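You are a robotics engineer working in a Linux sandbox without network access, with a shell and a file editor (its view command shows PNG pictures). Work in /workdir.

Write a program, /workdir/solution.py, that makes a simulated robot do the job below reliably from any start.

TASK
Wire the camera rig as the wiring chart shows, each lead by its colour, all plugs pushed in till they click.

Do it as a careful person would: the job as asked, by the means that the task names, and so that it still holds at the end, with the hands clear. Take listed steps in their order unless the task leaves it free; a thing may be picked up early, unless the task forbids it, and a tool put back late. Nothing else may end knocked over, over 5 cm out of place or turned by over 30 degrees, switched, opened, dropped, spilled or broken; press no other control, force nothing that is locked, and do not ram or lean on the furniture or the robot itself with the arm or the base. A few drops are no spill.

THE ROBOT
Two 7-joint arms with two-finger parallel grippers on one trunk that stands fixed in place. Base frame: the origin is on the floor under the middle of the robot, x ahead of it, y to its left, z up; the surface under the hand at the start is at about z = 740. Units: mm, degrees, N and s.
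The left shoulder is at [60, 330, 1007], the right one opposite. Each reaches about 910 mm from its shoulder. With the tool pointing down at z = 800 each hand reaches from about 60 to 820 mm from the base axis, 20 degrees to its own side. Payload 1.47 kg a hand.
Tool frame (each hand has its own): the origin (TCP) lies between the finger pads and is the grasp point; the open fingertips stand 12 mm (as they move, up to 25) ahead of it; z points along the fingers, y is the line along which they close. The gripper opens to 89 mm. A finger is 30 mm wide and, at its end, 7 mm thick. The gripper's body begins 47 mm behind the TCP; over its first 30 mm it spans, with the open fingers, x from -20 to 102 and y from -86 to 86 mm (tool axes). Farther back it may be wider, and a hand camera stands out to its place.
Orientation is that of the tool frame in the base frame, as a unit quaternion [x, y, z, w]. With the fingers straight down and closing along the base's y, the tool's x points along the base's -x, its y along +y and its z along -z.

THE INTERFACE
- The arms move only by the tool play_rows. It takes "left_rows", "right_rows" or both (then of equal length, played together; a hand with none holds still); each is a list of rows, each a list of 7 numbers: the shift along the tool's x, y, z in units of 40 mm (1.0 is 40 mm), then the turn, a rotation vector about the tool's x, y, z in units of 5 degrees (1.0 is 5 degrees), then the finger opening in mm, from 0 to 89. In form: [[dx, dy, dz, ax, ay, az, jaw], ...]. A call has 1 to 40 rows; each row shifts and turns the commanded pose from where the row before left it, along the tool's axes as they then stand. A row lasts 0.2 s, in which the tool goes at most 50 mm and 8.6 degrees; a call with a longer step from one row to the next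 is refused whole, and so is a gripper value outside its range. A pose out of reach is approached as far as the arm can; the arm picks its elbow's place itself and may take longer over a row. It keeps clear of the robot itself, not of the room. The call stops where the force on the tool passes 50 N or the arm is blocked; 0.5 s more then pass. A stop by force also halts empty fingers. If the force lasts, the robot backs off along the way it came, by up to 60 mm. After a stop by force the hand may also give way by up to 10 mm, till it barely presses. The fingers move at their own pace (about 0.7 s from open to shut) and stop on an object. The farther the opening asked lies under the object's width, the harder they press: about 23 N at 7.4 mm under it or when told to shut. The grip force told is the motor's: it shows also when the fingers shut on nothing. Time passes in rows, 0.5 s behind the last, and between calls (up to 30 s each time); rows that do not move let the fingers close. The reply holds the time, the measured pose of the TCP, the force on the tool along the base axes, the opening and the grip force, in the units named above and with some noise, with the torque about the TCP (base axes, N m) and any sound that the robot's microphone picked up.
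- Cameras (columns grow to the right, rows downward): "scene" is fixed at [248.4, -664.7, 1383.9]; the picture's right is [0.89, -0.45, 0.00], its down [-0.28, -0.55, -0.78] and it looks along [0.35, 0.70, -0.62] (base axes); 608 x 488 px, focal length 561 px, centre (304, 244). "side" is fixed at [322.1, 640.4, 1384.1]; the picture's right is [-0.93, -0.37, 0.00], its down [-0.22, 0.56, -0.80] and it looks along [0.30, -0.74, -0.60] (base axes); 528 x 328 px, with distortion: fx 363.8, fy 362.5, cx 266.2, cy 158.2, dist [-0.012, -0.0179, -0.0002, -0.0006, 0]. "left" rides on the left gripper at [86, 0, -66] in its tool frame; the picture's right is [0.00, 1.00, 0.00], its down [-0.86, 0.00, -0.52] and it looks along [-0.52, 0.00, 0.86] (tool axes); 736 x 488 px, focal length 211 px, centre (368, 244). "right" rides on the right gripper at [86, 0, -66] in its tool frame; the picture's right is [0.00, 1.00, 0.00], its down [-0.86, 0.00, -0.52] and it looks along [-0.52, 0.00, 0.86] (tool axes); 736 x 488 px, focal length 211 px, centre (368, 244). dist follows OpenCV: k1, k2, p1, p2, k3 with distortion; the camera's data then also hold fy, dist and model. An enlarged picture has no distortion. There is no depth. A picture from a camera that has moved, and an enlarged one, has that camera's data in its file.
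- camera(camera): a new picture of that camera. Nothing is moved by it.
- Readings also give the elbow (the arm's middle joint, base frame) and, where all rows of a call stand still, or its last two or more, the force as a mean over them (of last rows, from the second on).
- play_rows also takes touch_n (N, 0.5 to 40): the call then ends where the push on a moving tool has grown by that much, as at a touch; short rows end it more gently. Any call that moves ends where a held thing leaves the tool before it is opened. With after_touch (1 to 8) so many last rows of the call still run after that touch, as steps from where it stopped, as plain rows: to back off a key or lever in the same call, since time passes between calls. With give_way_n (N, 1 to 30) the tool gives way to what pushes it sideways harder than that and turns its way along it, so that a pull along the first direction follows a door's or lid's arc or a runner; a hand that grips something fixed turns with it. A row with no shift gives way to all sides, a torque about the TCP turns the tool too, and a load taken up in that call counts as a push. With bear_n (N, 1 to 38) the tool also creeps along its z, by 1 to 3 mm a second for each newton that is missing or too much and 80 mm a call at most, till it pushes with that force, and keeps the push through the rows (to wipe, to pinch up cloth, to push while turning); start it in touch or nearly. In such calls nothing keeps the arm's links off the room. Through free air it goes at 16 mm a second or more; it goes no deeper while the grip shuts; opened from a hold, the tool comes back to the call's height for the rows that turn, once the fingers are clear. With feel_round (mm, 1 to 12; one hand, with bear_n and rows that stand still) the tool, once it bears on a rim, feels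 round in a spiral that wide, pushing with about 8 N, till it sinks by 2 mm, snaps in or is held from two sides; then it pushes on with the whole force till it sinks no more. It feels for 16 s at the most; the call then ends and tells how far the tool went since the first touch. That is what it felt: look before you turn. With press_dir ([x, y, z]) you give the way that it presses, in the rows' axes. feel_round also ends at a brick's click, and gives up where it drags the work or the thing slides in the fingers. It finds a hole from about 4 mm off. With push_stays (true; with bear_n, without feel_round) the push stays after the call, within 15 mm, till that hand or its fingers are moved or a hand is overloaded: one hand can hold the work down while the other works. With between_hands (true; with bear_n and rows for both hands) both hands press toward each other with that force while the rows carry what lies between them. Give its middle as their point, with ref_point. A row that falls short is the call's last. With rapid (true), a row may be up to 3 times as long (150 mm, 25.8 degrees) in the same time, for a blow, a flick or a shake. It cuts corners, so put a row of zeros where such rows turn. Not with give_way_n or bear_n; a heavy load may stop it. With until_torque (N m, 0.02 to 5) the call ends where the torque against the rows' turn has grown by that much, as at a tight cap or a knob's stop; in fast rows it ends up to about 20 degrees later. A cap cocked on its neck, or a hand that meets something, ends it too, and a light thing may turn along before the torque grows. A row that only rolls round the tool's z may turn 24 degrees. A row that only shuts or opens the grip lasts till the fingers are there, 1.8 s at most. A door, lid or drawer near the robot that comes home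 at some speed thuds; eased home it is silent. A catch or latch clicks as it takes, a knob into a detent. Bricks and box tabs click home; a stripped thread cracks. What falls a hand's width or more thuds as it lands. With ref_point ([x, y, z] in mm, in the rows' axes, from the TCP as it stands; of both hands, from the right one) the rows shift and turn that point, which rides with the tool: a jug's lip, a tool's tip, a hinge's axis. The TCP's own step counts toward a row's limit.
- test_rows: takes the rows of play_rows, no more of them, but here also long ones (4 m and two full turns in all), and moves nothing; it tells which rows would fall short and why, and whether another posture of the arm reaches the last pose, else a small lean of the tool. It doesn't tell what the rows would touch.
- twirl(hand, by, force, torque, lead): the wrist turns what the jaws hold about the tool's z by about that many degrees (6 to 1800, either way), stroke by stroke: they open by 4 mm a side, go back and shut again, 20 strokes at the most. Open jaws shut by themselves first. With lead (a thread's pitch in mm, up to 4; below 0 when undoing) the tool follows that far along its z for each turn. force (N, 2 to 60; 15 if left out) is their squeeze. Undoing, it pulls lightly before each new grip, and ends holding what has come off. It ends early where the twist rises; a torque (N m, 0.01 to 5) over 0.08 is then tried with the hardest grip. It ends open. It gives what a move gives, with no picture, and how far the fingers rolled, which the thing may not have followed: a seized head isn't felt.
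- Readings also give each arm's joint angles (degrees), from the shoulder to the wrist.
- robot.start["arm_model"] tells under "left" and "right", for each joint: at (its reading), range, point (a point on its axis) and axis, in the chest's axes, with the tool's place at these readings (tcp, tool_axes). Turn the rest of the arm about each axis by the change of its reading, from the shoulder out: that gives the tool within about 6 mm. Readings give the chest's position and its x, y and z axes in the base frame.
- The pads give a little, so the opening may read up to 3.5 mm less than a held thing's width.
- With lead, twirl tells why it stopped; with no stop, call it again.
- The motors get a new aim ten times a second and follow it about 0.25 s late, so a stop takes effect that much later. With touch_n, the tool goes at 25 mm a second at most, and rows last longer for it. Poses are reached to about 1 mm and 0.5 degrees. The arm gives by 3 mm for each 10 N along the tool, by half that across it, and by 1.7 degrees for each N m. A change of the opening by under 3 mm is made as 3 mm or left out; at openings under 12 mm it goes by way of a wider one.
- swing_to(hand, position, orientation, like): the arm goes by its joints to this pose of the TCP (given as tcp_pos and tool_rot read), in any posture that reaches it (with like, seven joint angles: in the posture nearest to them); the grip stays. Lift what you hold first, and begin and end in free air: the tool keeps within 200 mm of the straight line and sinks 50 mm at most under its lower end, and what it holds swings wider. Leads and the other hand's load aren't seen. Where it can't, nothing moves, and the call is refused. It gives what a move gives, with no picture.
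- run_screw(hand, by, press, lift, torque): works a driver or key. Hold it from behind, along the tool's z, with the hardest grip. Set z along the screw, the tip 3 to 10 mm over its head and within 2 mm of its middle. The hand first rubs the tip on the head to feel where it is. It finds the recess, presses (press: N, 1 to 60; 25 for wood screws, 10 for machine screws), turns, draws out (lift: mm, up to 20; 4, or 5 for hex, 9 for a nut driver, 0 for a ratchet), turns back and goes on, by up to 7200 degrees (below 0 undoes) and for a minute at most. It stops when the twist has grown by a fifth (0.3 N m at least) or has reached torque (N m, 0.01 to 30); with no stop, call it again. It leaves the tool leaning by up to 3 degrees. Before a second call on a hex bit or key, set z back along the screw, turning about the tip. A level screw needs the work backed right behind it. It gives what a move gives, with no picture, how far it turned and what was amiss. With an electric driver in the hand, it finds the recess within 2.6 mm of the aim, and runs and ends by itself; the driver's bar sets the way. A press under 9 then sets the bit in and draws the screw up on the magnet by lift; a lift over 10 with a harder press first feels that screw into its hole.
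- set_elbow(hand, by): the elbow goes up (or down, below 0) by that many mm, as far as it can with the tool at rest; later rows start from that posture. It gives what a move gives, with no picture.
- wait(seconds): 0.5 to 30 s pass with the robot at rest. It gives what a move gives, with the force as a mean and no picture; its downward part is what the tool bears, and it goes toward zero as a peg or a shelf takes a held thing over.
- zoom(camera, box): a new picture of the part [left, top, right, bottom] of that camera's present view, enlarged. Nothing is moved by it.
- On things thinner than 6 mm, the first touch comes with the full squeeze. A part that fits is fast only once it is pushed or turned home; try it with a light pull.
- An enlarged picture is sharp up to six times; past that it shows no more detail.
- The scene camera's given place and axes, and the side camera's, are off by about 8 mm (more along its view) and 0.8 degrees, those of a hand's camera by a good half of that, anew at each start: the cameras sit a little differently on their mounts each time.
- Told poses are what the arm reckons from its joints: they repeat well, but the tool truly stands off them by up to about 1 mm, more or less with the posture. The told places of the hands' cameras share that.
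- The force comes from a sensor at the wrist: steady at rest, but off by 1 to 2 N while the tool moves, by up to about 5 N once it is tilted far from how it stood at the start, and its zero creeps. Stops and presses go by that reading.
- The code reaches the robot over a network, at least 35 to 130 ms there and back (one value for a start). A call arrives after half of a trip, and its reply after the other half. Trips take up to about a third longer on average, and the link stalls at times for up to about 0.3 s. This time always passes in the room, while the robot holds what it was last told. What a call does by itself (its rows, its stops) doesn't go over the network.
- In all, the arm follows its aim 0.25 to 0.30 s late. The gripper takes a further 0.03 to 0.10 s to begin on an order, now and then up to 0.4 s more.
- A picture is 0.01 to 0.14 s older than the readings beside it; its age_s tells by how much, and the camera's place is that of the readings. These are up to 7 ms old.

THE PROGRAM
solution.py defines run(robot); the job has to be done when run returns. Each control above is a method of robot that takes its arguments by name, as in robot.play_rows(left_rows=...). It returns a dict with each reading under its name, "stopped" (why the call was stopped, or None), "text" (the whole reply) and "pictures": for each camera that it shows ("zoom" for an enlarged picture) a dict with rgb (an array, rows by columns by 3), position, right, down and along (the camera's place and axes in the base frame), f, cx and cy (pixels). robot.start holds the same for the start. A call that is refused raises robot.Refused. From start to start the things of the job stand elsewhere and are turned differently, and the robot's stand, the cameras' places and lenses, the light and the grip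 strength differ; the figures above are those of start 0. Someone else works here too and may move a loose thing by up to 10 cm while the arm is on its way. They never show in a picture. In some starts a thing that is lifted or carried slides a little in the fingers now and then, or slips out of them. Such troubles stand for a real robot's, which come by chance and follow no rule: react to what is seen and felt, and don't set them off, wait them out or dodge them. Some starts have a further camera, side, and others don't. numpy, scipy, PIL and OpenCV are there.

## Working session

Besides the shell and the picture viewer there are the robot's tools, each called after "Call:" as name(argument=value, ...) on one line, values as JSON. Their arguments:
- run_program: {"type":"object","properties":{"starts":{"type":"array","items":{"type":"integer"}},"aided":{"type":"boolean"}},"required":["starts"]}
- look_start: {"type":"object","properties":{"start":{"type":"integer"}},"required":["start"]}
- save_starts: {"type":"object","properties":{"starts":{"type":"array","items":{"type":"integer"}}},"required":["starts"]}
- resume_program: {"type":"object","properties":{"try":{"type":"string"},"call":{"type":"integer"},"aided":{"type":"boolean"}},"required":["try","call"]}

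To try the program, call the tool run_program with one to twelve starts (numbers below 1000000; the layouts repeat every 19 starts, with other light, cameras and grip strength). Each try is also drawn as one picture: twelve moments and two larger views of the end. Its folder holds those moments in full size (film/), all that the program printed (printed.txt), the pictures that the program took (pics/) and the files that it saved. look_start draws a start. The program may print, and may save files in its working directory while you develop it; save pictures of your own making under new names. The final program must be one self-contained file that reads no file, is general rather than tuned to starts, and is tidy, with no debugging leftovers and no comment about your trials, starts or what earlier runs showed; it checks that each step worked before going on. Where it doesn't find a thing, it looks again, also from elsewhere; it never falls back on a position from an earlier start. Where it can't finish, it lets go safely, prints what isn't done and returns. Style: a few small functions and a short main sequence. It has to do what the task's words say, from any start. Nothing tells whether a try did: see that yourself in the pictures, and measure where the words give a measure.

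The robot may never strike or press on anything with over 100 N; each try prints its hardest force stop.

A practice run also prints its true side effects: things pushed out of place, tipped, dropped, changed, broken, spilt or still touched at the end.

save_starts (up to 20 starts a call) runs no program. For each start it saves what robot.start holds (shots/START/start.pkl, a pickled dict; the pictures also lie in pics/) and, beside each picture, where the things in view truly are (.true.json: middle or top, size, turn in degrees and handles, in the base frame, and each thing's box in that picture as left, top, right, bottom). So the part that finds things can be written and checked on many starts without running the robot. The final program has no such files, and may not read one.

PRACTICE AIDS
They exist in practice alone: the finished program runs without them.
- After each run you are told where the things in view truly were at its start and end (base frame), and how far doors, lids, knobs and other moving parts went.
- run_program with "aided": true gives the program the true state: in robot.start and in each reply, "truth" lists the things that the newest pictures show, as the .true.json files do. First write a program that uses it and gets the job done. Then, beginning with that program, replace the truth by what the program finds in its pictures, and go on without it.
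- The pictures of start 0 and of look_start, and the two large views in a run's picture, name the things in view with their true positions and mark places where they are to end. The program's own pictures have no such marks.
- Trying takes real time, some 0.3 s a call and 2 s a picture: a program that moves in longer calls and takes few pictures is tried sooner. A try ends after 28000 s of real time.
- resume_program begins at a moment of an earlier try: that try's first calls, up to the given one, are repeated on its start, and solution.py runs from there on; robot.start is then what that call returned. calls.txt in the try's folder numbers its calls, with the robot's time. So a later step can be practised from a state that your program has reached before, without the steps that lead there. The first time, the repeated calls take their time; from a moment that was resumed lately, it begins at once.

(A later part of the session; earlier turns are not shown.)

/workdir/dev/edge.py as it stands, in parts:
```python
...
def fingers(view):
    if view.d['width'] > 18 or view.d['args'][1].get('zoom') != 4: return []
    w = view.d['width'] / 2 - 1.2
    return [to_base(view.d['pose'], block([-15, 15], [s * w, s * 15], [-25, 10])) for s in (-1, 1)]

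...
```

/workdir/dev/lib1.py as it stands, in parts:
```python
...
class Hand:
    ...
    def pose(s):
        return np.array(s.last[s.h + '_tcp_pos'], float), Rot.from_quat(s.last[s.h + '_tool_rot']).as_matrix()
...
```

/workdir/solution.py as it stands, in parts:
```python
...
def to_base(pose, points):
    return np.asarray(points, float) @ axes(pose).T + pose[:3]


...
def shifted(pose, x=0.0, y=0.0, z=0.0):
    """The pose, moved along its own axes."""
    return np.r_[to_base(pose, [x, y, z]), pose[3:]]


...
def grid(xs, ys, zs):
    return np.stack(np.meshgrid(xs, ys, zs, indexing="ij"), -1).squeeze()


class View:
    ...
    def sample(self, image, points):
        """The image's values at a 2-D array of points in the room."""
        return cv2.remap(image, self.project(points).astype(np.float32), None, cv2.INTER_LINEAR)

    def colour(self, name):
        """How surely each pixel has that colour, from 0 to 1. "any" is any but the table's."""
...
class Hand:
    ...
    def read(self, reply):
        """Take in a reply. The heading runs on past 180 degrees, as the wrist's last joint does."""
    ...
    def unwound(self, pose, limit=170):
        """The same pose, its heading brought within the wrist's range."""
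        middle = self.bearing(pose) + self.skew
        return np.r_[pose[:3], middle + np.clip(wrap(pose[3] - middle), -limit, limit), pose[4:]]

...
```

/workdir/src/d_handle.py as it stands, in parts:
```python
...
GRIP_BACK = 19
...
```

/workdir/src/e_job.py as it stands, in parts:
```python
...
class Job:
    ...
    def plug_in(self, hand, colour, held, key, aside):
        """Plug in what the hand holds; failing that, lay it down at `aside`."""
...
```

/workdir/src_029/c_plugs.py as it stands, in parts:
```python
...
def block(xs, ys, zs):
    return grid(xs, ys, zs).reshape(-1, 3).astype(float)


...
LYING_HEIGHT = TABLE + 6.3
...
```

```bash
cd /workdir && cat src/a_base.py src/b_rig.py src/c_plugs.py
```

```text
"""Wire the camera rig: find the ports and plugs with the hand cameras, push each plug home.

A pose is [x, y, z, heading, pitch, roll] in mm and degrees. Its own axes are x ahead, y left
and z up: ahead is a plug's nose, a port's way in, and the side of a hand that bears the camera.
"""
import contextlib
import itertools

import cv2
import numpy as np
from scipy.optimize import least_squares
from scipy.spatial.transform import Rotation

# The wiring chart. Each lead's left port comes first.
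WIRING = {
    "yellow": [("CAMERA A", "SYNC"), ("TRIGGER", "OUT 2")],
    "green": [("CAMERA A", "DATA"), ("SWITCH", "LAN 1")],
    "blue": [("SWITCH", "LAN 3"), ("CAMERA B", "DATA")],
    "orange": [("TRIGGER", "OUT 3"), ("CAMERA B", "SYNC")],
}
SQUARE = {"green", "blue", "DATA", "LAN 1", "LAN 2", "LAN 3", "LAN 4"}

# Each device: its place along the rail and its ports' places on it.
DEVICES = {
    "CAMERA A": (280, {"SYNC": 18, "DATA": -18}),
    "TRIGGER": (95, {"OUT 1": 40, "OUT 2": 0, "OUT 3": -40}),
    "SWITCH": (-90, {"LAN 1": 57, "LAN 2": 19, "LAN 3": -19, "LAN 4": -57}),
    "CAMERA B": (-280, {"SYNC": 18, "DATA": -18}),
}
TABLE = 740.0
PORT_HEIGHT = TABLE + 50
DEVICE_TOP = TABLE + 79
TRAVEL_HEIGHT = TABLE + 125
REACH = 712

# Hue (degrees) and least saturation, in log colour ratios against the table top.
HUES = {"yellow": (-75, 0.6), "orange": (-40, 0.55), "green": (-137, 0.4), "blue": (119, 0.22),
        "red": (-5, 0.7), "teal": (-175, 0.5)}

CAMERA_AT = np.array([86.5, 0.0, 66.3])
CAMERA_AXES = np.array([[0, -1, 0], [-0.856, 0, 0.517], [-0.517, 0, -0.856]]).T
FLIP = np.diag([1.0, -1.0, -1.0])


# ---------------------------------------------------------------- geometry and pictures

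def axes(pose):
    return Rotation.from_euler("ZYX", pose[3:], degrees=True).as_matrix()


def to_base(pose, points):
    return np.asarray(points, float) @ axes(pose).T + pose[:3]


def to_local(pose, points):
    return (np.asarray(points, float) - pose[:3]) @ axes(pose)


def shifted(pose, x=0.0, y=0.0, z=0.0):
    """The pose, moved along its own axes."""
    return np.r_[to_base(pose, [x, y, z]), pose[3:]]


def pose_of(place, turn):
    return np.r_[place, Rotation.from_matrix(turn).as_euler("ZYX", degrees=True)]


def chain(pose, local):
    """A pose given in another pose's axes, in the base frame."""
    return pose_of(to_base(pose, local[:3]), axes(pose) @ axes(local))


def inverse(pose):
    return pose_of(to_local(pose, np.zeros(3)), axes(pose).T)


def wrap(angle):
    return (angle + 180) % 360 - 180


def grid(xs, ys, zs):
    return np.stack(np.meshgrid(xs, ys, zs, indexing="ij"), -1).squeeze()


class View:
    """A hand camera's picture. `mount` is how far the camera sits off its told place."""

    def __init__(self, picture, mount, white):
        self.picture, self.white, self.maps = picture, white, {}
        self.rgb = picture["rgb"].astype(np.float32)
        self.log = cv2.GaussianBlur(np.log(self.rgb + 12), (0, 0), 1.0)
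        self.f = picture["f"]
        self.centre = np.array([picture["cx"], picture["cy"]]) - 0.5
        self.set_mount(mount)

    def set_mount(self, mount):
        told = np.array([self.picture[k] for k in ("right", "down", "along")]).T
        self.at = self.picture["position"] + told @ mount[:3]
        self.axes = told @ Rotation.from_rotvec(mount[3:], degrees=True).as_matrix()

    def project(self, points):
        seen = (points - self.at) @ self.axes
        return seen[..., :2] / np.maximum(seen[..., 2:], 1e-3) * self.f + self.centre

    def on_level(self, pixel, z):
        ray = self.axes @ np.r_[(pixel - self.centre) / self.f, 1]
        return self.at + ray * (z - self.at[2]) / ray[2]

    def sample(self, image, points):
        """The image's values at a 2-D array of points in the room."""
        return cv2.remap(image, self.project(points).astype(np.float32), None, cv2.INTER_LINEAR)

    def colour(self, name):
        """How surely each pixel has that colour, from 0 to 1. "any" is any but the table's."""
        if name not in self.maps:
            rgb = cv2.GaussianBlur(self.rgb, (0, 0), 0.6 if name in HUES else 1.5)
            red, green, blue = cv2.split(np.log((rgb + 4) / (self.white + 4)).astype(np.float32))
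            hue, least = HUES.get(name, (None, 0.12))
            sure = np.clip(2.5 * np.hypot(red - green, blue - green) / least - 2, 0, 1)
            if hue is not None:
                off = np.abs(wrap(np.degrees(np.arctan2(blue - green, red - green)) - hue))
                sure *= np.clip((22 - off) / 8, 0, 1)
            self.maps[name] = sure
        return self.maps[name]

    def others(self, name):
        """How surely each pixel shows a lead of another colour."""
        return sum(self.colour(other) for other in WIRING if other != name)

    def area(self, image, pose, xs, ys):
        """The area (mm²) that a colour's image covers in a patch of a pose's own x-y plane."""
        return self.sample(image, to_base(pose, grid(np.arange(*xs) + 0.5, np.arange(*ys) + 0.5, [0]))).sum()

    def blank(self, points):
        """Paint over a convex solid, so that it isn't found."""
        cv2.fillConvexPoly(self.rgb, cv2.convexHull(self.project(points).astype(np.int32)), self.white.tolist())
        self.maps = {}


# ---------------------------------------------------------------- hands

class Hand:
    def __init__(self, robot, name):
        self.robot, self.name = robot, name
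        self.side = 1 if name == "left" else -1
        self.shoulder = np.array([60.0, 330.0 * self.side])
        self.mount = np.zeros(6)
        self.white = np.median(robot.start["pictures"][name]["rgb"][100:280, 220:520], (0, 1))
        self.jaw = 89.0
        self.read(robot.start)

    def read(self, reply):
        """Take in a reply. The heading runs on past 180 degrees, as the wrist's last joint does."""
        get = lambda key: reply[f"{self.name}_{key}"]
        self.pose = pose_of(get("tcp_pos"), Rotation.from_quat(get("tool_rot")).as_matrix() @ FLIP)
        rough = self.bearing(self.pose) + self.side * get("joint angles")[6]
        self.skew = wrap(self.pose[3] - rough)
        self.pose[3] = rough + self.skew
        self.force, self.width = np.array(get("ft_force")), get("gripper_width")
        self.clicked = any(sound in str(reply.get("heard")) for sound in ("snap", "click"))
        self.stopped = bool(reply["stopped"])

    def bearing(self, pose):
        x, y = pose[:2] - self.shoulder
        return np.degrees(np.arctan2(y, x))

    def reaches(self, pose, spare=0.0):
        return 250 < np.linalg.norm(pose[:2] - self.shoulder) < REACH - spare

    def unwound(self, pose, limit=170):
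        """The same pose, its heading brought within the wrist's range."""
        middle = self.bearing(pose) + self.skew
        return np.r_[pose[:3], middle + np.clip(wrap(pose[3] - middle), -limit, limit), pose[4:]]

    def grip(self, jaw):
        self.jaw = jaw
        self.play([[0] * 6] * 3)

    def play(self, rows, **options):
        rows = [[float(v) for v in row] + [float(self.jaw)] for row in rows]
        self.read(self.robot.play_rows(**{self.name + "_rows": rows}, **options))

    def move(self, goal, step=40.0, **options):
        """Go straight to a pose, by `step` mm a row. False if stopped or short of it."""
        start, goal = self.pose, np.asarray(goal, float)
        way = goal - start
        count = int(max(np.linalg.norm(way[:3]) / step, np.abs(way[3:]).sum() / 8)) + 1
        turns = [axes(start + way * i / count) @ FLIP for i in range(count + 1)]
        rows = [np.r_[a.T @ way[:3] / count / 40, Rotation.from_matrix(a.T @ b).as_rotvec(degrees=True) / 5]
                for a, b in zip(turns, turns[1:])]
        for first in range(0, count, 40):
            self.play(rows[first:first + 40], **options)
            if self.stopped:
                return False
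        return np.abs(self.pose - goal).max() < 6

    def settle(self, goal, within=0.6):
        """Work off what the joints' friction leaves of a move."""
        for _ in range(4):
            if np.abs(goal - self.pose).max() <= within:
                return
            self.move(self.pose + 0.75 * (goal - self.pose))

    def travel(self, goal, **options):
        """Go to a pose by way of the free air over the rig and the cables."""
        goal = np.asarray(goal, float)
        over = goal.copy()
        over[2] = max(goal[2], TRAVEL_HEIGHT)
        if self.pose[2] < TRAVEL_HEIGHT - 15:
            self.move(np.r_[self.pose[:2], TRAVEL_HEIGHT, self.pose[3:]], **options)
        arrived = self.move(over, **options)
        return arrived and (over[2] == goal[2] or self.move(goal, **options))

    def ready_for(self, goal):
        """High in the free air, turn the wrist as a pose needs it and set the elbow, which wanders, straight again."""
        self.travel(np.r_[min(self.pose[0], 450), self.pose[1], TABLE + 250, self.pose[3:]])
        bearing, wrist = self.bearing(self.pose), np.clip(wrap(goal[3] - self.bearing(goal)), -150, 150)
        turn = Rotation.from_matrix(axes([0, 0, 0, bearing + wrist, 0, 0]) @ FLIP).as_quat()
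        like = np.array([-self.side * bearing, 0, 0, 110, 0, 80, self.side * wrist])
        with contextlib.suppress(self.robot.Refused):
            self.read(self.robot.swing_to(hand=self.name, position=self.pose[:3].tolist(),
                                          orientation=turn.tolist(), like=like.tolist()))

    def park(self):
        place = np.array([330, 450 * self.side, TABLE + 250, -45 * self.side, 0, 0])
        if np.linalg.norm(self.pose[:3] - place[:3]) > 30:
            self.travel(place)
            self.ready_for(place)

    def camera_pose(self, at, heading, pitch=0.0):
        """The hand's pose that puts its camera at a point."""
        return shifted(np.r_[at, heading, pitch, 0], *-CAMERA_AT)

    def look(self, at=None, zoom=1.0):
        self.play([[0] * 6])
        if at is None:
            picture = self.robot.camera(camera=self.name)["pictures"][self.name]
            return View(picture, self.mount, self.white)
        lens = self.robot.start["pictures"][self.name]
        size = np.array(lens["rgb"].shape[1::-1], float)
        seen = (to_local(self.pose, at) - CAMERA_AT) @ CAMERA_AXES - self.mount[:3]
        half = size / 2 / zoom
        middle = np.clip(seen[:2] / seen[2] * lens["f"] + size / 2, half, size - half)
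        box = [float(v) for v in np.r_[middle - half, middle + half]]
        return View(self.robot.zoom(camera=self.name, box=box)["pictures"]["zoom"], self.mount, self.white)


# ---------------------------------------------------------------- finding the ports

def sight_rig(view):
    """The rig's rough pose, from its red and its teal camera. None if they don't show."""
    blobs = []
    for name in ("red", "teal"):
        _, _, stats, middles = cv2.connectedComponentsWithStats((view.colour(name) > 0.5).astype(np.uint8))
        blobs.append([(area, view.on_level(middle, PORT_HEIGHT + 3))
                      for area, middle in zip(stats[1:, 4], middles[1:]) if area > 100])
    span = DEVICES["CAMERA A"][0] - DEVICES["CAMERA B"][0]
    pairs = [(a * b, red, teal) for (a, red), (b, teal) in itertools.product(*blobs)
             if abs(np.linalg.norm(red - teal) - span) < 45 and (red - teal)[1] > 0.7 * span]
    if not pairs:
        return None
    _, red, teal = max(pairs, key=lambda pair: pair[0])
    x, y, _ = red - teal
    return shifted(np.r_[(red + teal)[:2] / 2, PORT_HEIGHT, np.degrees(np.arctan2(-x, y)), 0, 0], -28)


def port_pattern(square, face, white, pixel):
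    """How a port looks from the front: a dark hole in a light rim."""
    z, y = np.abs(np.mgrid[-8:8.01:pixel, -10:10.01:pixel])
    outside = np.maximum(y - 6.5, z - 4.5) if square else np.hypot(y, z) - 2.2
    hole, rim = (np.clip((edge - outside) / 0.6 + 0.5, 0, 1)[..., None] for edge in (0, 0.75))
    return (face * (1 - rim) + 0.7 * white * (rim - hole) + 0.22 * white * hole).astype(np.float32)


def match_ports(view, ports, pose, reach, pixel=0.25):
    """Each port's score and pixel, sought within `reach` mm on a device's face at that pose."""
    ys, zs = np.arange(reach + 10, -reach - 10.01, -pixel), np.arange(reach + 8, -reach - 8.01, -pixel)
    detail = lambda image: image - cv2.GaussianBlur(image, (0, 0), 1.5 / pixel)
    maps, slack, matches = [], np.ones((21, 21)), {}
    for label, along in ports.items():
        patch = view.sample(view.rgb, to_base(pose, grid([0], along + ys, zs).transpose(1, 0, 2)))
        pattern = port_pattern(label in SQUARE, np.median(patch[np.abs(zs) < 12], (0, 1)), view.white, pixel)
        maps.append(cv2.matchTemplate(detail(patch), detail(pattern), cv2.TM_CCOEFF_NORMED))
    together = sum(cv2.dilate(np.maximum(scores, 0) ** 2, slack) for scores in maps)
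    near = cv2.dilate((together == together.max()).astype(np.uint8), slack)
    for (label, along), scores in zip(ports.items(), np.array(maps) * near):
        if scores.max() > 0.55:
            weight = np.maximum(scores - 0.85 * scores.max(), 0)
            row, column = (np.indices(scores.shape) * weight).sum((1, 2)) / weight.sum()
            place = to_base(pose, [0, along + reach - column * pixel, reach - row * pixel])
            matches[label] = scores.max(), view.project(place)
    return matches


def sight_ports(view, name, pose, reach):
    """The pixels at which a device's ports show, if it stands within about `reach` mm of that pose."""
    sight = np.r_[pose[:3] - view.at, 0, 0, 0] / np.linalg.norm(pose[:3] - view.at)
    tries = [match_ports(view, DEVICES[name][1], pose + depth * sight, reach)
             for depth in np.linspace(-1.3, 1.3, 7) * reach]
    best = max(tries, key=lambda matches: sum(score for score, _ in matches.values()))
    return {label: pixel for label, (_, pixel) in best.items()}


def adjust(hand, rig, names, sightings):
    """Fit the devices' poses and the camera's place on its mount to all sightings of ports."""
    rough = np.array([shifted(rig, 0, DEVICES[name][0]) for name in names])

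    def poses(x):
        return {name: pose + np.r_[offset, x[6], 0, 0] for name, pose, offset in zip(names, rough, x[7:].reshape(-1, 3))}

    def misses(x):
        devices, offsets = poses(x), x[7:].reshape(-1, 3)
        terms = [x[:3] / 5, x[3:6] / 0.5, x[6:7] / 2, offsets[:, :2].ravel() / 15, offsets[:, 2] / 1.5]
        for view, name, found in sightings:
            view.set_mount(x[:6])
            terms += [view.project(to_base(devices[name], [0, DEVICES[name][1][label], 0])) - pixel
                      for label, pixel in found.items()]
        return np.concatenate(terms)

    fit = least_squares(misses, np.zeros(7 + 3 * len(names)), loss="soft_l1", f_scale=1.5)
    hand.mount = fit.x[:6]
    return poses(fit.x)


def survey(hand, rig, names):
    """The poses of these devices, from several sides. This also calibrates the hand's camera."""
    devices, sightings = adjust(hand, rig, names, []), []
    for name in names:
        good = 0
        for turn, pitch in [(12, 38), (15, 0), (55, 20), (35, 12), (0, 20), (35, 35), (62, 25), (25, 45)]:
            aim = np.r_[devices[name][:3], rig[3] - hand.side * (180 - turn), pitch, 0]
            hand.travel(shifted(aim, *(-CAMERA_AT - 180 * CAMERA_AXES[:, 2])))
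            view = hand.look(aim[:3], zoom=3)
            found = sight_ports(view, name, devices[name], 20)
            if len(found) > 1:
                sightings.append((view, name, found))
                devices = adjust(hand, rig, names, sightings)
                good += 1
            if good == 3:
                break
    sightings = [(view, name, sight_ports(view, name, devices[name], 4)) for view, name, _ in sightings]
    seen = [name for _, name, found in sightings if found]
    return {name: pose for name, pose in adjust(hand, rig, names, sightings).items() if seen.count(name) > 1}


# ---------------------------------------------------------------- finding the plugs
# A plug's own origin is the middle of its body's front face.

def block(xs, ys, zs):
    return grid(xs, ys, zs).reshape(-1, 3).astype(float)


def rod(*sections):
    """Points round a part whose sections are circles: (x, radius)."""
    turn = np.radians(np.arange(0, 360, 15))
    return np.array([[x, r * np.cos(a), r * np.sin(a)] for x, r in sections for a in turn])


def bar(*sections):
    """The corners of a part whose sections are rectangles: (x, half width, half height)."""
    return np.vstack([block([x], [-y, y], [-z, z]) for x, y, z in sections])


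BOOT = rod((-38, 2.8), (-27, 4.4))
BODY = {False: rod((-27.9, 5.85), (-27.45, 6.3), (-0.45, 6.3), (0, 5.85)),
        True: bar((-28, 5.85, 4.85), (-26.6, 7.25, 4.85), (-26.6, 5.85, 6.25),
                  (-1.4, 7.25, 4.85), (-1.4, 5.85, 6.25), (0, 5.85, 4.85))}
NOSE = {False: rod((0, 1.8), (11.5, 1.8), (13, 1.2)), True: bar((0, 6, 3.5), (10, 6, 3.5), (13, 5.2, 2.5))}
LATCH = block([-15, -0.9], [-2.6, 2.6], [6.1, 7.2])
LYING_HEIGHT = TABLE + 6.3


def sight_plugs(view, colour, low, high, pixel):
    """Rough poses of what looks like a lying plug of that colour in a rectangle, with scores, best first."""
    rim = int(36 / pixel)
    xs, ys = (np.arange(a - rim * pixel, b + rim * pixel, pixel) for a, b in zip(low, high))
    own, others = (view.sample(image, grid(xs, ys, [LYING_HEIGHT])) for image in (view.colour(colour), view.others(colour)))
    disc = cv2.getStructuringElement(cv2.MORPH_ELLIPSE, (int(12 / pixel) | 1,) * 2)
    plan = np.maximum(own, 0.6 * np.minimum(others, cv2.dilate(own, disc)))
    headings, around, scores = np.arange(-180, 180, 10), np.arange(-rim, rim + 1) * pixel, []
    weigh = lambda *parts: cv2.filter2D(plan, -1, sum(weight * part / part.sum() for weight, part in parts))
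    latch = 0.4 * (colour in SQUARE)
    for heading in headings:
        x, y, _ = np.moveaxis(to_local(np.array([0, 0, 0, heading, 0, 0]), grid(around, around, [0])), -1, 0)
        body, tail, nose, off = np.abs(x) < 12, (x > -34) & (x < -17), (x > 16) & (x < 28), np.abs(y)
        both = lambda side, half: np.minimum(*(weigh((1.0, body & (np.abs(y - s) < half))) for s in (-side, side)))
        scores.append(both(4.6, 1.8) - 0.45 * both(12.5, 2.5) + 0.3 * latch + weigh(
            (-0.3, body & (off > 10) & (off < 15)), (0.4, tail & (off < 2)), (-0.2, tail & (off > 6) & (off < 9)),
            (-0.9, nose & (off < 5.5)), (-latch, body & (x > 0) & (off < 2.5))))
    scores = np.array(scores)[:, rim:-rim, rim:-rim]
    best, which, found = scores.max(0), scores.argmax(0), []
    while best.max() > 0.6 and len(found) < 4:
        i, j = np.unravel_index(best.argmax(), best.shape)
        middle = np.array([xs[rim + i], ys[rim + j], LYING_HEIGHT, headings[which[i, j]], 0, 0])
        found.append((best[i, j], shifted(middle, 14)))
        x, y, _ = np.moveaxis(to_local(middle, grid(xs[rim:-rim], ys[rim:-rim], [0])), -1, 0)
        best[(np.abs(x + 5) < 30) & (np.abs(y) < 11)] = 0
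    return found


def tail_up(plug, pitch):
    """A lying plug's pose, tipped about its middle so that it rests on its front."""
    tipped = shifted(shifted(plug, -13) + [0, 0, 0, 0, pitch, 0], 13)
    tipped[2] = max(LYING_HEIGHT, TABLE + 1.5 + 13 * np.sin(np.radians(pitch)))
    return tipped


def plug_parts(view, pose, square):
    """The convex parts that a plug shows to a camera, the hindmost first."""
    eye = to_local(pose, view.at)
    parts = [BOOT, BODY[square], NOSE[square]][::1 if eye[0] > 0 else -1] + [LATCH] * int(square and eye[2] > 0)
    return [to_base(pose, part) for part in parts]


def outlines(view, parts, covers, spacing):
    """Points along the visible outlines of convex parts, and the outlines' normals in the picture."""
    labels, places, normals = np.zeros(view.rgb.shape[:2], np.uint8), [], []
    for label, part in enumerate(parts + covers, 1):
        cv2.fillConvexPoly(labels, cv2.convexHull(view.project(part).round().astype(np.int32)), label)
    for label, part in enumerate(parts, 1):
        ring = cv2.convexHull(view.project(part).astype(np.float32), returnPoints=False).ravel()
        ring = part[np.r_[ring, ring[0]]]
        sides = np.diff(view.project(ring), axis=0)
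        lengths = np.linalg.norm(sides, axis=1)
        ends = np.r_[0, np.cumsum(lengths)]
        at = np.linspace(0, ends[-1], int(ends[-1] / spacing) + 3)[1:-1]
        place = np.array([np.interp(at, ends, column) for column in ring.T]).T
        normal = (sides[:, ::-1] * [1, -1] / lengths[:, None])[np.searchsorted(ends, at) - 1]
        inside = (view.project(place) - 1.5 * normal).astype(np.float32)
        shows = cv2.remap(labels, inside[None], None, cv2.INTER_NEAREST)[0] == label
        places.append(place)
        normals.append(normal * shows[:, None])
    return np.vstack(places), np.vstack(normals)


def find_edges(view, pose, square, covers, reach):
    """For points on a plug's outlines: how far off the picture's edge is (mm), its strength, and how the pose moves them."""
    scale = view.f / np.linalg.norm(view.at - pose[:3])
    places, normals = outlines(view, plug_parts(view, pose, square), covers, 0.7 * scale)
    pixels, across = view.project(places), np.linspace(-2 * reach, 2 * reach, 41)
    lines = (pixels[:, None] + normals[:, None] * across[:, None] * scale).astype(np.float32)
    profiles = cv2.remap(view.log, lines, None, cv2.INTER_LINEAR, borderMode=cv2.BORDER_REPLICATE)
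    change = np.linalg.norm(np.gradient(profiles, across * scale, axis=1), axis=2)
    best = (change * np.exp(-0.5 * (across / reach) ** 2)).argmax(1)
    change *= np.abs(across - across[best, None]) < 2.5 / scale
    peak = np.maximum(change - 0.6 * change.max(1, keepdims=True), 1e-9)
    nudged = [view.project(to_base(pose + 0.01 * step, to_local(pose, places))) for step in np.eye(6)]
    slopes = ((nudged - pixels) * normals).sum(2).T / scale / 0.01
    return np.c_[peak @ across / peak.sum(1), np.minimum(change.max(1) / 0.04, 1), slopes][normals.any(1)]


def snap_to_edges(views, square, pose, leeway, covers):
    """The share of a plug's outlines that lie on edges in the views, and the pose near a given one at which they do."""
    start, hold = pose, 1 / np.r_[leeway, 25 if square else 0.01]
    for reach in (2.5, 1.5, 1.5, 1, 0.7, 0.5, 0.4):
        edges = np.vstack([find_edges(view, pose, square, covers, reach) for view in views])
        offsets, strengths, slopes, step = edges[:, 0], edges[:, 1], edges[:, 2:], np.zeros(6)
        for _ in range(5):
            weights = strengths / np.hypot(1, (offsets - slopes @ step) * 3 / reach)
            step = np.linalg.lstsq(np.r_[slopes * weights[:, None], np.diag(hold)],
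                                   np.r_[offsets * weights, (start - pose) * hold], rcond=None)[0]
        pose = pose + step
    return np.sum((np.abs(offsets) < 0.3) & (strengths > 0.5)) / max(len(edges), 1), pose


def fit_plug(views, colour, guess, leeway, covers=()):
    """The best fit of a plug of that colour near a guess: (share of its outlines found, pose).

    `leeway` tells how far each number may stray from the guess; `covers` are solids in front of the plug.
    """
    nudges = np.diag([3, 1.3, 0.2 * leeway[2], 5, 0.4 * leeway[4], 0])
    starts = [chain(chain(shifted(guess, -13), nudge), np.r_[13, np.zeros(5)]) for nudge in np.r_[nudges, -nudges[:5]]]
    fits = [snap_to_edges(views, colour in SQUARE, start, leeway, list(covers)) for start in starts]
    share, pose = max(fits, key=lambda fit: fit[0])
    return share * all(view.area(view.colour(colour), pose, (-38, -2), (-8, 8)) > 110 for view in views), pose


def shows_latch(view, colour, plug):
    """Whether a square plug has its light latch where that pose has it."""
    return view.area(1 - view.colour(colour), shifted(plug, z=7), (-14, -2), (-2, 2)) > 10


def sight_in_port(view, colour, port):
    """The pose, in a port's axes, of the plug of that colour that sticks in it; None if there is none."""
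    device = to_base(port, block([0.5, 40], [-30, 30], [-20, 29]))
    guesses = [shifted(port, -gap) for gap in (0, 5, 10)]
    fits = [fit_plug([view], colour, guess, [10, 10, 0.3, 20, 0.5], [device]) for guess in guesses]
    share, plug = max(fits, key=lambda fit: fit[0])
    return chain(inverse(port), plug) if share > 0.55 else None


def lead_spots(view, colour, plug):
    """Poses along a lead, every 12 mm from the plug's nose backward, as far as the cable can be followed."""
    spots = [shifted(plug, x) for x in range(4, -45, -12)]
    spot = shifted(np.r_[plug[:2], TABLE + 3, plug[3], 0, 0], -44)
    turns = np.outer(np.arange(-16, 17, 2), [0, 0, 0, 1, 0, 0])
    for count in range(20 if plug[4] < 15 else 0):
        cover = np.array([view.area(view.colour(colour), spot + turn, (-18, 0), (-2, 2)) for turn in turns])
        if cover.max() < 22:
            break
        spot = shifted(spot + np.average(turns, 0, np.maximum(cover - 0.9 * cover.max(), 0)), -6)
        spots += [spot] * (count % 2)
    return spots


def crowding(view, colour, spot, half_width):
    """Areas (mm²) at a spot of a lead: of other leads over it, and of cables and of plugs where the fingers would go."""
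    points = to_base(spot, grid(np.arange(-25.5, 26), np.arange(-29.5, 30), [0]))
    others, anything = view.sample(view.others(colour), points), view.sample(view.colour("any"), points)
    bulk = cv2.morphologyEx(anything, cv2.MORPH_OPEN, cv2.getStructuringElement(cv2.MORPH_ELLIPSE, (9, 9)))
    off = np.abs(np.arange(-29.5, 30)) - half_width
    area = lambda image, low, high: image[10:-10, (off > low) & (off < high)].sum()
    return area(others, -half_width, -2), area(others, -2, 2) + area(anything, 2, 12), area(bulk, 4, 11)


def crossing(view, colour, start, ends):
    """For each of these ends, how surely another lead lies across the straight way to it."""
    return view.sample(view.others(colour), np.linspace(start, ends, 60, axis=1))[:, 15:].max(1)
```

```bash
cd /workdir && cat src/d_handle.py src/e_job.py
```

```text
# ---------------------------------------------------------------- handling a plug

OPEN = 22
GRIP_BACK = 19
SHALLOW = 4.8  # Fingertips this high over the table pass over a cable.
ROLLED = 12  # Upright fingers would pinch a square plug that is rolled farther across its corners.
FINGERTIPS = block([-15, 15], [-18, 18], [-25])
CARRY_HEIGHT = TABLE + 96
SEARCH = [(0, 0), (0, 2), (0, -2), (2, 0), (-2, 0), (0, 4), (0, -4)]


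def gripper_outline():
    """Points on the slightly opened gripper, in the hand's own axes."""
    heights = np.arange(-25, 62, 2.5)
    widths = np.interp(heights, [-25, -17, 20, 45, 62], [18, 26, 31, 63, 63])
    fingers = [block([-15, 0, 15], np.linspace(-w, w, 9), [z]) for z, w in zip(heights, widths)]
    body = block(np.linspace(-20, 102, 16), np.linspace(-52, 52, 9), [47, 55, 62])
    return np.vstack(fingers + [body, block([-20, 0, 20], [-55, 55], np.arange(70, 200, 10))])


GRIPPER = gripper_outline()


def collides(pose, rig, seated=(), margin=3.0):
    """Whether the gripper at this pose would touch the rig or a plug in its port."""
    points = to_base(pose, GRIPPER)
    x, y, _ = to_local(rig, points).T
    hit = (x > -margin) & (np.abs(y) < 325) & (points[:, 2] < DEVICE_TOP + 3) | (x > -5) & (points[:, 2] < TABLE + 14)
    for port in seated:
        x, y, z = to_local(port, points).T
        hit |= (x > -55) & (np.abs(y) < 10) & (np.abs(z) < 10)
    return hit.any()


def over_table(pose):
    """How high the fingertips are over the table."""
    return to_base(pose, FINGERTIPS)[:, 2].min() - TABLE


def grasp_pose(spot, rig, seated):
    """The hand's pose that takes a spot of a lead most squarely, deeply and clear of the rig, or None."""
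    lean = np.clip(spot[5], -24, 24) * (abs(spot[5]) > ROLLED)
    tilts = itertools.product(range(0, -25, -4), range(-33, 34, 3))
    for pitch, roll in sorted(tilts, key=lambda tilt: abs(tilt[1] - lean) + 0.6 * abs(tilt[0])):
        pose = shifted(np.r_[spot[:4], pitch, roll], z=19)
        pose = shifted(pose, z=-min(over_table(pose), 9) / axes(pose)[2, 2])
        if not collides(pose, rig, seated):
            return pose
    return None


def take(hand, pose, spare=0.0):
    """Close the fingers at a pose. If it is on the table, feel for that and keep `spare` mm above it."""
    above = lambda: -to_local(hand.pose, pose[:3])[2]
    spare *= abs(pose[5]) < ROLLED
    if not (hand.travel(shifted(pose, z=88)) and hand.move(shifted(pose, z=25))):
        return False
    hand.settle(shifted(pose, z=25), within=0.8)
    hand.move(shifted(pose, z=7), step=4, touch_n=6)
    if above() > 22:
        return False
    if over_table(pose) > max(spare, 0.5):
        hand.move(pose, step=1.5, touch_n=5)
    else:
        for _ in range(2):
            hand.move(shifted(pose, z=-7), step=1, touch_n=4.5)
            note('touch', above(), hand.force)
            if over_table(hand.pose) < 2.5:
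                break
        else:
            spare = 0
        # A tilted hand's lower finger lifts as it closes, so the hand may sink by as much.
        hand.move(shifted(hand.pose, z=spare or 0.5 - 5 * abs(np.sin(np.radians(pose[5])))))
    if above() > 7:
        return False
    hand.grip(0)
    note('grip', above(), hand.force, hand.width)
    return hand.width > 2


def let_go(hand):
    """Open the fingers and rise. A cable that is drawn taut round them gets slack, so that it falls off."""
    hand.grip(max(hand.jaw, OPEN))
    for rise in (20, 40, 40):
        if hand.pose[2] < TRAVEL_HEIGHT:
            hand.move(shifted(hand.pose, z=rise), touch_n=7)
        pull = np.linalg.norm(hand.force[:2])
        if pull > 2.2:
            note('ease', hand.force, hand.pose)
            hand.move(hand.pose + np.r_[30 * hand.force[:2] / pull, 0, 0, 0, 0], touch_n=7)


def carry(hand, goal, height=CARRY_HEIGHT):
    """Lift what the hand holds and bring it over a pose. False if the lead snags or slips out."""
    width, start = hand.width, hand.pose
    for pose in (shifted(start, z=height - start[2]), np.r_[goal[:2], height, goal[3:]]):
        if not hand.move(pose, touch_n=9) or hand.width < max(width - 4, 2):
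            note('carry failed', hand.stopped, hand.width, width, hand.force)
            return False
    return True


def lay_down(hand):
    """Lower what the hand holds till it touches the table, and let go."""
    if hand.jaw == 0 and hand.width > 2:
        hand.move(hand.pose - [0, 0, over_table(hand.pose) - 1.5, 0, 0, 0], step=3, touch_n=5)
    let_go(hand)


def check_held(hand, colour, held):
    """The plug's pose in the hand as the camera shows it; None if it isn't seen there."""
    view = hand.look(to_base(hand.pose, held[:3]), zoom=4)
    fingers = [to_base(hand.pose, block([-15, 15], [side * (hand.width / 2 - 1.2), side * 15], [-25, 10])) for side in (-1, 1)]
    plug = chain(hand.pose, held)
    for _ in range(3):
        share, plug = fit_plug([view], colour, plug, [15, 10, 15, 15, 30], fingers)
        if share > 0.9:
            break
    seen = chain(inverse(hand.pose), plug) * [1, 0, 1, 0, 1, colour in SQUARE] - [0, 0, 0, 0, 0.4, 0]
    note('in hand', seen, share)
    if share < 0.78 or colour in SQUARE and not shows_latch(view, colour, plug):
        return None
    if np.all(np.abs(seen - held)[[0, 2, 4]] < [2.5, 2.5, 3]):
        seen[:3] = (seen + held)[:3] / 2
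    return seen


def along_port(hand, port, distance):
    """The hand's pose, moved that far toward a port."""
    return np.r_[hand.pose[:3] + axes(port)[:, 0] * distance, hand.pose[3:]]


def press(hand, port):
    """Push the held plug on into its port. True if it clicks."""
    for force in (20, 30):
        goal = along_port(hand, port, 24)
        hand.move(goal, step=1.2, touch_n=force)
        note('push', force, hand.clicked, to_local(port, hand.pose[:3]), hand.force)
        clicked = hand.clicked
        if not hand.stopped:  # The arm has given way; take its aim back to where it stands.
            hand.move(2 * hand.pose - goal)
        if clicked or hand.width < 8:
            break
    return clicked


def push_home(hand, port, held):
    """Feel the held plug's nose into the port and push till it clicks. Draws it back if it doesn't."""
    seat = hand.unwound(chain(port, inverse(held)))
    at = lambda x, y=0.0, z=0.0: np.r_[seat[:3] + axes(port) @ [x, y, z], seat[3:]]
    depth = lambda: to_local(port, to_base(hand.pose, held[:3]))[0]
    if not hand.move(at(-22), step=5, touch_n=9):
        return False
    width = hand.width
    for y, z in SEARCH:
        hand.move(at(-18, y, z))
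        hand.settle(at(-18, y, z))
        hand.move(at(6, y, z), step=1.5, touch_n=10)
        note('in?', y, z, hand.pose - at(0), hand.force)
        if hand.clicked or depth() > -10.5 and press(hand, port):
            return True
        if depth() > -8 or abs(hand.width - width) > 0.35:
            break
    hand.move(along_port(hand, port, -24 - depth()), step=5)
    return False


def insert(hand, colour, held, port):
    """Bring the held plug to its port, see how it sits in the fingers, and plug it in."""
    for _ in range(3):
        if not carry(hand, hand.unwound(chain(shifted(port, -26), inverse(held)))):
            return False
        held = check_held(hand, colour, held)
        if held is None or abs(held[5]) > 24 or abs(held[4]) > 35:
            return False
        if collides(chain(port, inverse(held)), port, margin=-1.5):
            return False
        if push_home(hand, port, held):
            return True
    return False


# ---------------------------------------------------------------- the job

# How far from the rig a lead waits for its turn, clear of the loops of those wired before it.
WAITING = dict(zip(WIRING, (0, 180, 300, 300)))


class Job:
    def __init__(self, robot):
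        self.hands = [Hand(robot, "left"), Hand(robot, "right")]
        self.rig = None
        self.ports = {}
        self.owners = {}  # The hand that measures and serves each port.
        self.done = {}  # The depth at which each plugged port's plug was seen.
        self.tries = dict.fromkeys(WIRING, 0)
        self.missed = np.zeros(2)  # Where a plug lay that the fingers didn't get.

    def nearest_hand(self, pose):
        return min(self.hands, key=lambda hand: np.linalg.norm(pose[:2] - hand.shoulder))

    def use(self, hand):
        """That hand, with the other one out of its way."""
        self.hands[hand is self.hands[0]].park()
        hand.jaw = OPEN
        return hand

    def open_ports(self, colour):
        return [key for key in WIRING[colour] if key in self.ports and key not in self.done]

    def seated(self):
        return [self.ports[key] for key in self.done]

    def grasp(self, hand, spot):
        pose = grasp_pose(spot, self.rig, self.seated())
        return hand.unwound(pose) if pose is not None and hand.reaches(pose) else None

    def find_ports(self):
        for x, hand in itertools.product((380, 300), self.hands):
            self.use(hand).travel(hand.camera_pose([x, 60 * hand.side, TABLE + 340], -180 * hand.side, 22))
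            self.rig = sight_rig(hand.look())
            if self.rig is not None:
                break
        else:
            return
        along = lambda name, label: DEVICES[name][0] + DEVICES[name][1][label]
        self.owners = {key: self.nearest_hand(shifted(self.rig, 0, along(*key))) for key in sum(WIRING.values(), [])}
        for hand in self.hands:
            keys = [key for key, owner in self.owners.items() if owner is hand]
            devices = survey(self.use(hand), self.rig, [name for name in DEVICES if name in dict(keys)])
            note(hand.name, hand.mount, devices)
            self.ports.update({(name, label): shifted(devices[name], 0, DEVICES[name][1][label])
                               for name, label in keys if name in devices})
        if self.ports:
            self.rig = np.mean([shifted(pose, 0, -along(*key)) for key, pose in self.ports.items()], 0)

    def overview(self, hand, colour):
        """A picture of the table, with the seated plugs painted over, and the lead's loose plugs in it.

        The hand looks from elsewhere where no plug shows well, and while the lead makes no headway.
        """
        spots = [(self.rig[0] - max(WAITING[colour] + 50, 180), 20, 1.4), (280, 80, 1), (480, 170, 1.2), (540, -70, 1)]
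        for x, y, zoom in np.roll(spots, -(self.tries[colour] // 2), 0):
            self.use(hand).travel(hand.camera_pose([x, y * hand.side, TABLE + 330], 0, -28))
            view = hand.look([self.rig[0] - 180, y * hand.side, TABLE], zoom)
            for port in self.seated():
                view.blank(to_base(port, block([-50, 3], [-10, 10], [-9, 9])))
            found = sight_plugs(view, colour, (220, -560), (self.rig[0] - 3, 560), 1.5)
            note('overview', colour, found)
            if found and found[0][0] > 0.85:
                break
        return view, found

    def candidates(self, colour, found):
        """Rough poses of a lead's loose plugs, in the order to try them, each with the port that leaves no twist."""
        keys, plugs = self.open_ports(colour), [pose for _, pose in found]
        pairs = [(plug, min(keys, key=lambda key: abs(self.ports[key][1] - plug[1]))) for plug in plugs]
        if len(keys) > 1 and len(found) > 1 and found[1][0] > 0.6 * found[0][0]:
            far, near = sorted(plugs[:2], key=lambda plug: -plug[0])
            pairs[:2] = zip([far, near], keys if to_local(near, far[:3])[1] > 0 else keys[::-1])
        return pairs

    def inspect(self, hand, colour, rough):
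        """A picture from straight above a plug, and its pose; None if it isn't there."""
        self.use(hand).ready_for(rough)
        middle = shifted(rough, -13)[:3]
        above = hand.camera_pose(middle + [0, 0, 178], hand.unwound(rough, 150)[3])
        if not hand.reaches(above, 10):
            above = hand.camera_pose(middle + [0, 0, 178], hand.bearing(rough))
        hand.travel(hand.unwound(above))
        view = hand.look(shifted(rough, -45)[:3], zoom=1.8)
        for _, flat in sight_plugs(view, colour, middle[:2] - 20, middle[:2] + 20, 0.8)[:1]:
            fits = [fit_plug([view], colour, tail_up(flat, pitch), [10, 10, 2, 20, 12]) for pitch in (0, 25, 50)]
            share, plug = max(fits, key=lambda fit: fit[0] - abs(fit[1][4]) / 500)
            note('inspect', plug, share, [f[0] for f in fits])
            if share > max((0.66 if colour in SQUARE else 0.6) - 0.04 * self.tries[colour], 0.5):
                return view, plug
        return view, None

    def body_grasp(self, hand, colour, plug):
        """The hand's pose that takes a plug so that it can be plugged in, or None.

        While the lead makes no headway it goes farther back, which leaves more room for a plug that tips in the fingers.
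        """
        pose = self.grasp(hand, shifted(plug, -GRIP_BACK - max(plug[4] / 6, min(self.tries[colour], 2))))
        return pose if pose is not None and abs(pose[5]) < 25 and pose[4] > -13 else None

    def pick(self, hand, colour, view, plug, spare):
        """Take the plug by its body, after a second look. Gives its pose in the hand, or None."""
        hand.travel(shifted(self.body_grasp(hand, colour, plug), z=88))
        second = hand.look(shifted(plug, -13)[:3], zoom=3)
        share, plug = fit_plug([view, second], colour, plug, [10, 10, 10, 20, 30])
        note('pick', plug, share, hand.pose[4:], spare)
        if abs(plug[4]) < 6 and abs(plug[5]) < ROLLED and shifted(plug, -13)[2] < LYING_HEIGHT + 4:
            plug = np.r_[plug[:2], LYING_HEIGHT, plug[3], 0, 0]
        grasp = self.body_grasp(hand, colour, plug)
        if share < 0.45 or grasp is None:
            return None
        if take(hand, grasp, spare) and 11.5 < hand.width < (17.3 if colour in SQUARE else 14.3):
            held = chain(inverse(hand.pose), plug) * [1, 0, 1, 0, 1, 0]
            note('held', held)
            return held
        let_go(hand)
        return None

    def bare_place(self, table, colour, plug, hands, clear):
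        """The way from a plug to the nearest bare place that is so far clear of the rig and in these hands' reach."""
        xs, ys = np.arange(280, self.rig[0], 2.0), np.arange(-450, 450, 2.0)
        bare = table.sample(1 - table.colour("any"), grid(xs, ys, [TABLE + 3])) > 0.5
        room = 2 * cv2.distanceTransform(bare.astype(np.uint8), cv2.DIST_L2, 3)[::4, ::4].ravel()
        places, body = block(xs[::4], ys[::4], [LYING_HEIGHT]), shifted(plug, -GRIP_BACK)
        crossed = crossing(table, colour, body[:3], places)
        cost = np.linalg.norm(places - body[:3], axis=1) + 6 * np.maximum(38 - room, 0) + 40 * crossed
        cost += 1e4 * (to_local(self.rig, places)[:, 0] > -clear)
        tethers = [(hand.shoulder, REACH - 40) for hand in hands]
        tethers += [(self.ports[key][:2], 440) for key in WIRING[colour] if key in self.done]
        for anchor, length in tethers:
            cost += 1e4 * (np.linalg.norm(places[:, :2] - anchor, axis=1) > length)
        return np.r_[places[cost.argmin(), :2] - body[:2], 0, 0, 0, 0]

    def shift_lead(self, hand, colour, view, plug, way, lift=50):
        """Take a lead where the fingers have most room, and move its plug that way or draw it back by its cable."""
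        spots, holds = lead_spots(view, colour, plug), []
        crowds = np.array([crowding(view, colour, spot, 7 if i < 4 else 4) for i, spot in enumerate(spots)])
        for i, spot in enumerate(spots):
            back = shifted(spot, -75) - [np.clip(plug[0] - self.rig[0] + 60, 0, 30), 0, 0, 0, 0, 0]
            grasp, release = self.grasp(hand, spot), self.grasp(hand, spot + way if i < 6 else back)
            if grasp is not None and release is not None:
                spare = SHALLOW * (i < 5 and crowds[i, 1] > 15)
                cost = crowds[i] @ [4, 0.3 if spare else 1, 3] + crowds[i:i + 6, 0].max() + 8 * i
                holds.append((cost + 3 * abs(grasp[5]) - 2 * grasp[4], i, grasp, spare, release))
        if holds:
            best = sorted(holds)[:3]
            _, i, grasp, spare, release = best[self.tries[colour] // 3 % len(best)]
            note('pull free', [(h[1], int(h[0])) for h in holds], i, grasp, spare, release - grasp, lift)
            hand.jaw = OPEN if i < 4 else 15
            if take(hand, grasp, spare):
                carry(hand, np.r_[release[:3], grasp[3], release[4:]], hand.pose[2] + lift)
            lay_down(hand)

    def swing_round(self, hand, colour, table, plug, spare):
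        """Swing a plug part of the way toward the rig, with the hand on it the other way round."""
        bend = shifted(plug * [1, 1, 1, 1, 0, 0], -100)
        swung = shifted(bend + [0, 0, 0, 60 * np.sign(wrap(self.rig[3] - plug[3])), 0, 0], 100)
        swung += self.bare_place(table, colour, swung, [hand], 95)
        grasp, release = (self.grasp(hand, chain(pose, np.r_[-GRIP_BACK, 0, 0, 180, 0, 0])) for pose in (plug, swung))
        note('swing round', grasp, release, spare)
        if grasp is not None and release is not None and take(hand, grasp, spare):
            carry(hand, release, hand.pose[2] + 40)
        lay_down(hand)

    def plug_in(self, hand, colour, held, key, aside):
        """Plug in what the hand holds; failing that, lay it down at `aside`."""
        port = self.ports[key]
        if (hand is self.owners[key] or hand.reaches(port)) and insert(hand, colour, held, port):
            note('DONE', key)
            self.done[key] = None
            let_go(hand)
            return
        note('aside', aside)
        if hand.width > 2:
            carry(hand, aside)
        lay_down(hand)

    def step(self, colour):
        """Plug in one end of a lead, or bring it to where it can be taken better."""
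        table, found = self.overview(self.owners[self.open_ports(colour)[0]], colour)
        for rough, key in self.candidates(colour, found):
            owner = self.owners[key]
            hand = owner if owner.reaches(shifted(rough, -GRIP_BACK), 8) else self.nearest_hand(rough)
            note('==', colour, key, rough, hand.name)
            view, plug = self.inspect(hand, colour, rough)
            if plug is not None:
                break
        else:
            return
        over, beside, bulk = crowding(view, colour, shifted(plug, -GRIP_BACK), 7)
        note('crowding', over, beside, bulk, colour not in SQUARE or shows_latch(view, colour, plug))
        way = self.bare_place(table, colour, plug, [hand, owner], 95)
        missed, self.missed = np.linalg.norm(plug[:2] - self.missed) < 15, np.zeros(2)
        if missed or over > 10 or bulk > 70 or self.body_grasp(hand, colour, plug) is None:
            return self.shift_lead(hand, colour, view, plug, way)
        spare = SHALLOW * (beside > 15)
        # The wrist's range would make it turn such a plug the long way round, which twists the lead.
        if abs(hand.unwound(plug)[3] - self.rig[3]) > 180 and self.tries[colour] < 4:
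            return self.swing_round(hand, colour, table, plug, spare)
        held = self.pick(hand, colour, view, plug, spare)
        if held is None:
            self.missed = plug[:2]
            return
        aside = hand.pose * [1, 1, 1, 1, 0, 0] + way
        if hand is owner and colour in SQUARE and not shows_latch(view, colour, plug):
            # Which side of a plug is up follows from how its lead lies, so lay that as it is to end.
            aside = hand.unwound(shifted(self.ports[key], -130 - 30 * (self.tries[colour] % 3)))
        self.plug_in(hand, colour, held, key, aside)
        if hand is owner or key in self.done:
            self.check_port(colour, key)

    def lay_back(self, colour):
        """Lay a lead's plugs down where they are to wait, the hindmost first."""
        hand = self.hands[0]
        for _ in range(3):
            table, found = self.overview(hand, colour)
            plugs = [shifted(plug, -GRIP_BACK) for score, plug in found[:2] if score > 0.8]
            plugs = [plug for plug in plugs if to_local(self.rig, plug[:3])[0] > 25 - WAITING[colour]]
            if not plugs:
                return
            rough = shifted(min(plugs, key=lambda plug: plug[0]), GRIP_BACK)
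            hand = self.nearest_hand(rough)
            note('==', colour.upper(), None, rough, hand.name)
            view, plug = self.inspect(hand, colour, rough)
            if plug is not None:
                way = self.bare_place(table, colour, plug, [hand], WAITING[colour] + 55 * (len(plugs) - 1))
                # Lifted, a cable that lies under another lead could sweep over that one's plug and hook round it.
                body = shifted(plug, -GRIP_BACK)[:3]
                free = crossing(table, colour, body, [body + way[:3]]) < 0.5
                self.shift_lead(hand, colour, view, plug, way, 4 if free else 50)

    def wire(self, colour):
        for _ in range(8):
            left = len(self.open_ports(colour))
            if left:
                self.step(colour)
                self.tries[colour] = 0 if len(self.open_ports(colour)) < left else self.tries[colour] + 1

    def check_port(self, colour, key):
        """Look whether a port holds its plug. One that stands out or askew is pushed home, or else plugged in anew."""
        port, hand = self.ports[key], self.use(self.owners[key])
        for attempt in range(3):
            hand.travel(hand.camera_pose(shifted(port, -5, 0, 160)[:3], port[3]))
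            plug = sight_in_port(hand.look(shifted(port, -20)[:3], zoom=3), colour, port)
            note('check', key, plug)
            plugged, depth = key in self.done or attempt, self.done.pop(key, None)
            least = -2 if attempt else -1.1 if depth is None else depth - 1
            if plugged and plug is not None and plug[0] > least and abs(plug[3]) < 4:
                self.done[key] = plug[0] if depth is None else depth
                return
            if plug is None or attempt == 2:
                return
            if take(hand, hand.unwound(shifted(port, plug[0] - GRIP_BACK, -plug[3] / 5, 19))) and hand.width > 11:
                if not press(hand, port) and attempt:
                    hand.move(along_port(hand, port, -24), step=5)
                    self.plug_in(hand, colour, np.r_[GRIP_BACK, 0, -19, 0, 0, 0], key, hand.unwound(shifted(port, -150)))
            let_go(hand)

    def check_ports(self):
        leads = {key: colour for colour, keys in WIRING.items() for key in keys}
        for key in sorted(self.ports, key=lambda key: self.ports[key][1]):
            self.check_port(leads[key], key)

    def missing(self):
        return [(colour, key) for colour, keys in WIRING.items() for key in keys if key not in self.done]


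def run(robot):
    job = Job(robot)
    try:
        job.find_ports()
        for colour in list(WIRING)[:0:-1] if job.ports else []:
            job.lay_back(colour)
        for _ in range(3):
            for colour in WIRING:
                job.wire(colour)
            job.check_ports()
            if not job.missing():
                break
    except robot.Refused as refusal:
        print(f"The robot refused a move: {refusal}")
    for hand in job.hands:
        if hand.jaw == 0:
            lay_down(hand)
        hand.park()
    for colour, key in job.missing():
        print(f"Not done: the {colour} lead is not in {' '.join(key)}.")
```

```bash
cd /workdir && cp -r src src_032 && python - <<'EOF'
import re
def sub(f,a,b):
    s=open(f).read(); assert s.count(a)==1,(f,a); open(f,'w').write(s.replace(a,b))
sub('src/b_rig.py','''        return {name: pose + np.r_[offset, x[6], 0, 0] for name, pose, offset in zip(names, rough, x[7:].reshape(-1, 3))}
''','''        offsets = x[7:].reshape(-1, 3)
        return {name: pose + np.r_[offset, x[6], 0, 0] for name, pose, offset in zip(names, rough, offsets)}
''')
sub('src/c_plugs.py','''    own, others = (view.sample(image, grid(xs, ys, [LYING_HEIGHT])) for image in (view.colour(colour), view.others(colour)))
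''','''    points = grid(xs, ys, [LYING_HEIGHT])
    own, others = view.sample(view.colour(colour), points), view.sample(view.others(colour), points)
''')
sub('src/c_plugs.py','''    """For points on a plug's outlines: how far off the picture's edge is (mm), its strength, and how the pose moves them."""
''','''    """For points on a plug's outlines: the offset (mm) and strength of the nearest edge, and their slopes by pose."""
''')
sub('src/c_plugs.py','''    """Areas (mm²) at a spot of a lead: of other leads over it, and of cables and of plugs where the fingers would go."""
''','''    """Areas (mm²) at a spot of a lead: of other leads over it, and of cables and of plugs where the fingers go."""
''')
sub('src/d_handle.py','''    fingers = [to_base(hand.pose, block([-15, 15], [side * (hand.width / 2 - 1.2), side * 15], [-25, 10])) for side in (-1, 1)]
''','''    fingers = [to_base(hand.pose, block([-15, 15], [side * (hand.width / 2 - 1.2), side * 15], [-25, 10]))
               for side in (-1, 1)]
''')
sub('src/e_job.py','''        While the lead makes no headway it goes farther back, which leaves more room for a plug that tips in the fingers.
''','''        While the lead makes no headway it goes farther back, to leave room for a plug that tips in the fingers.
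''')
sub('src/e_job.py','''                    self.plug_in(hand, colour, np.r_[GRIP_BACK, 0, -19, 0, 0, 0], key, hand.unwound(shifted(port, -150)))
''','''                    held = np.r_[GRIP_BACK, 0, -19, 0, 0, 0]
                    self.plug_in(hand, colour, held, key, hand.unwound(shifted(port, -150)))
''')
EOF
awk 'length>120{print FILENAME": "FNR": "length}' src/*.py; ./final.sh; grep -nE 'note|truth|open\(|pickle' solution.py; cp solution.py final_033.py; cp -r src src_033; md5sum solution.py
```

```text
978 solution.py
11d4d8cded4fa4fdb3fa2f9020c50a68  solution.py
```

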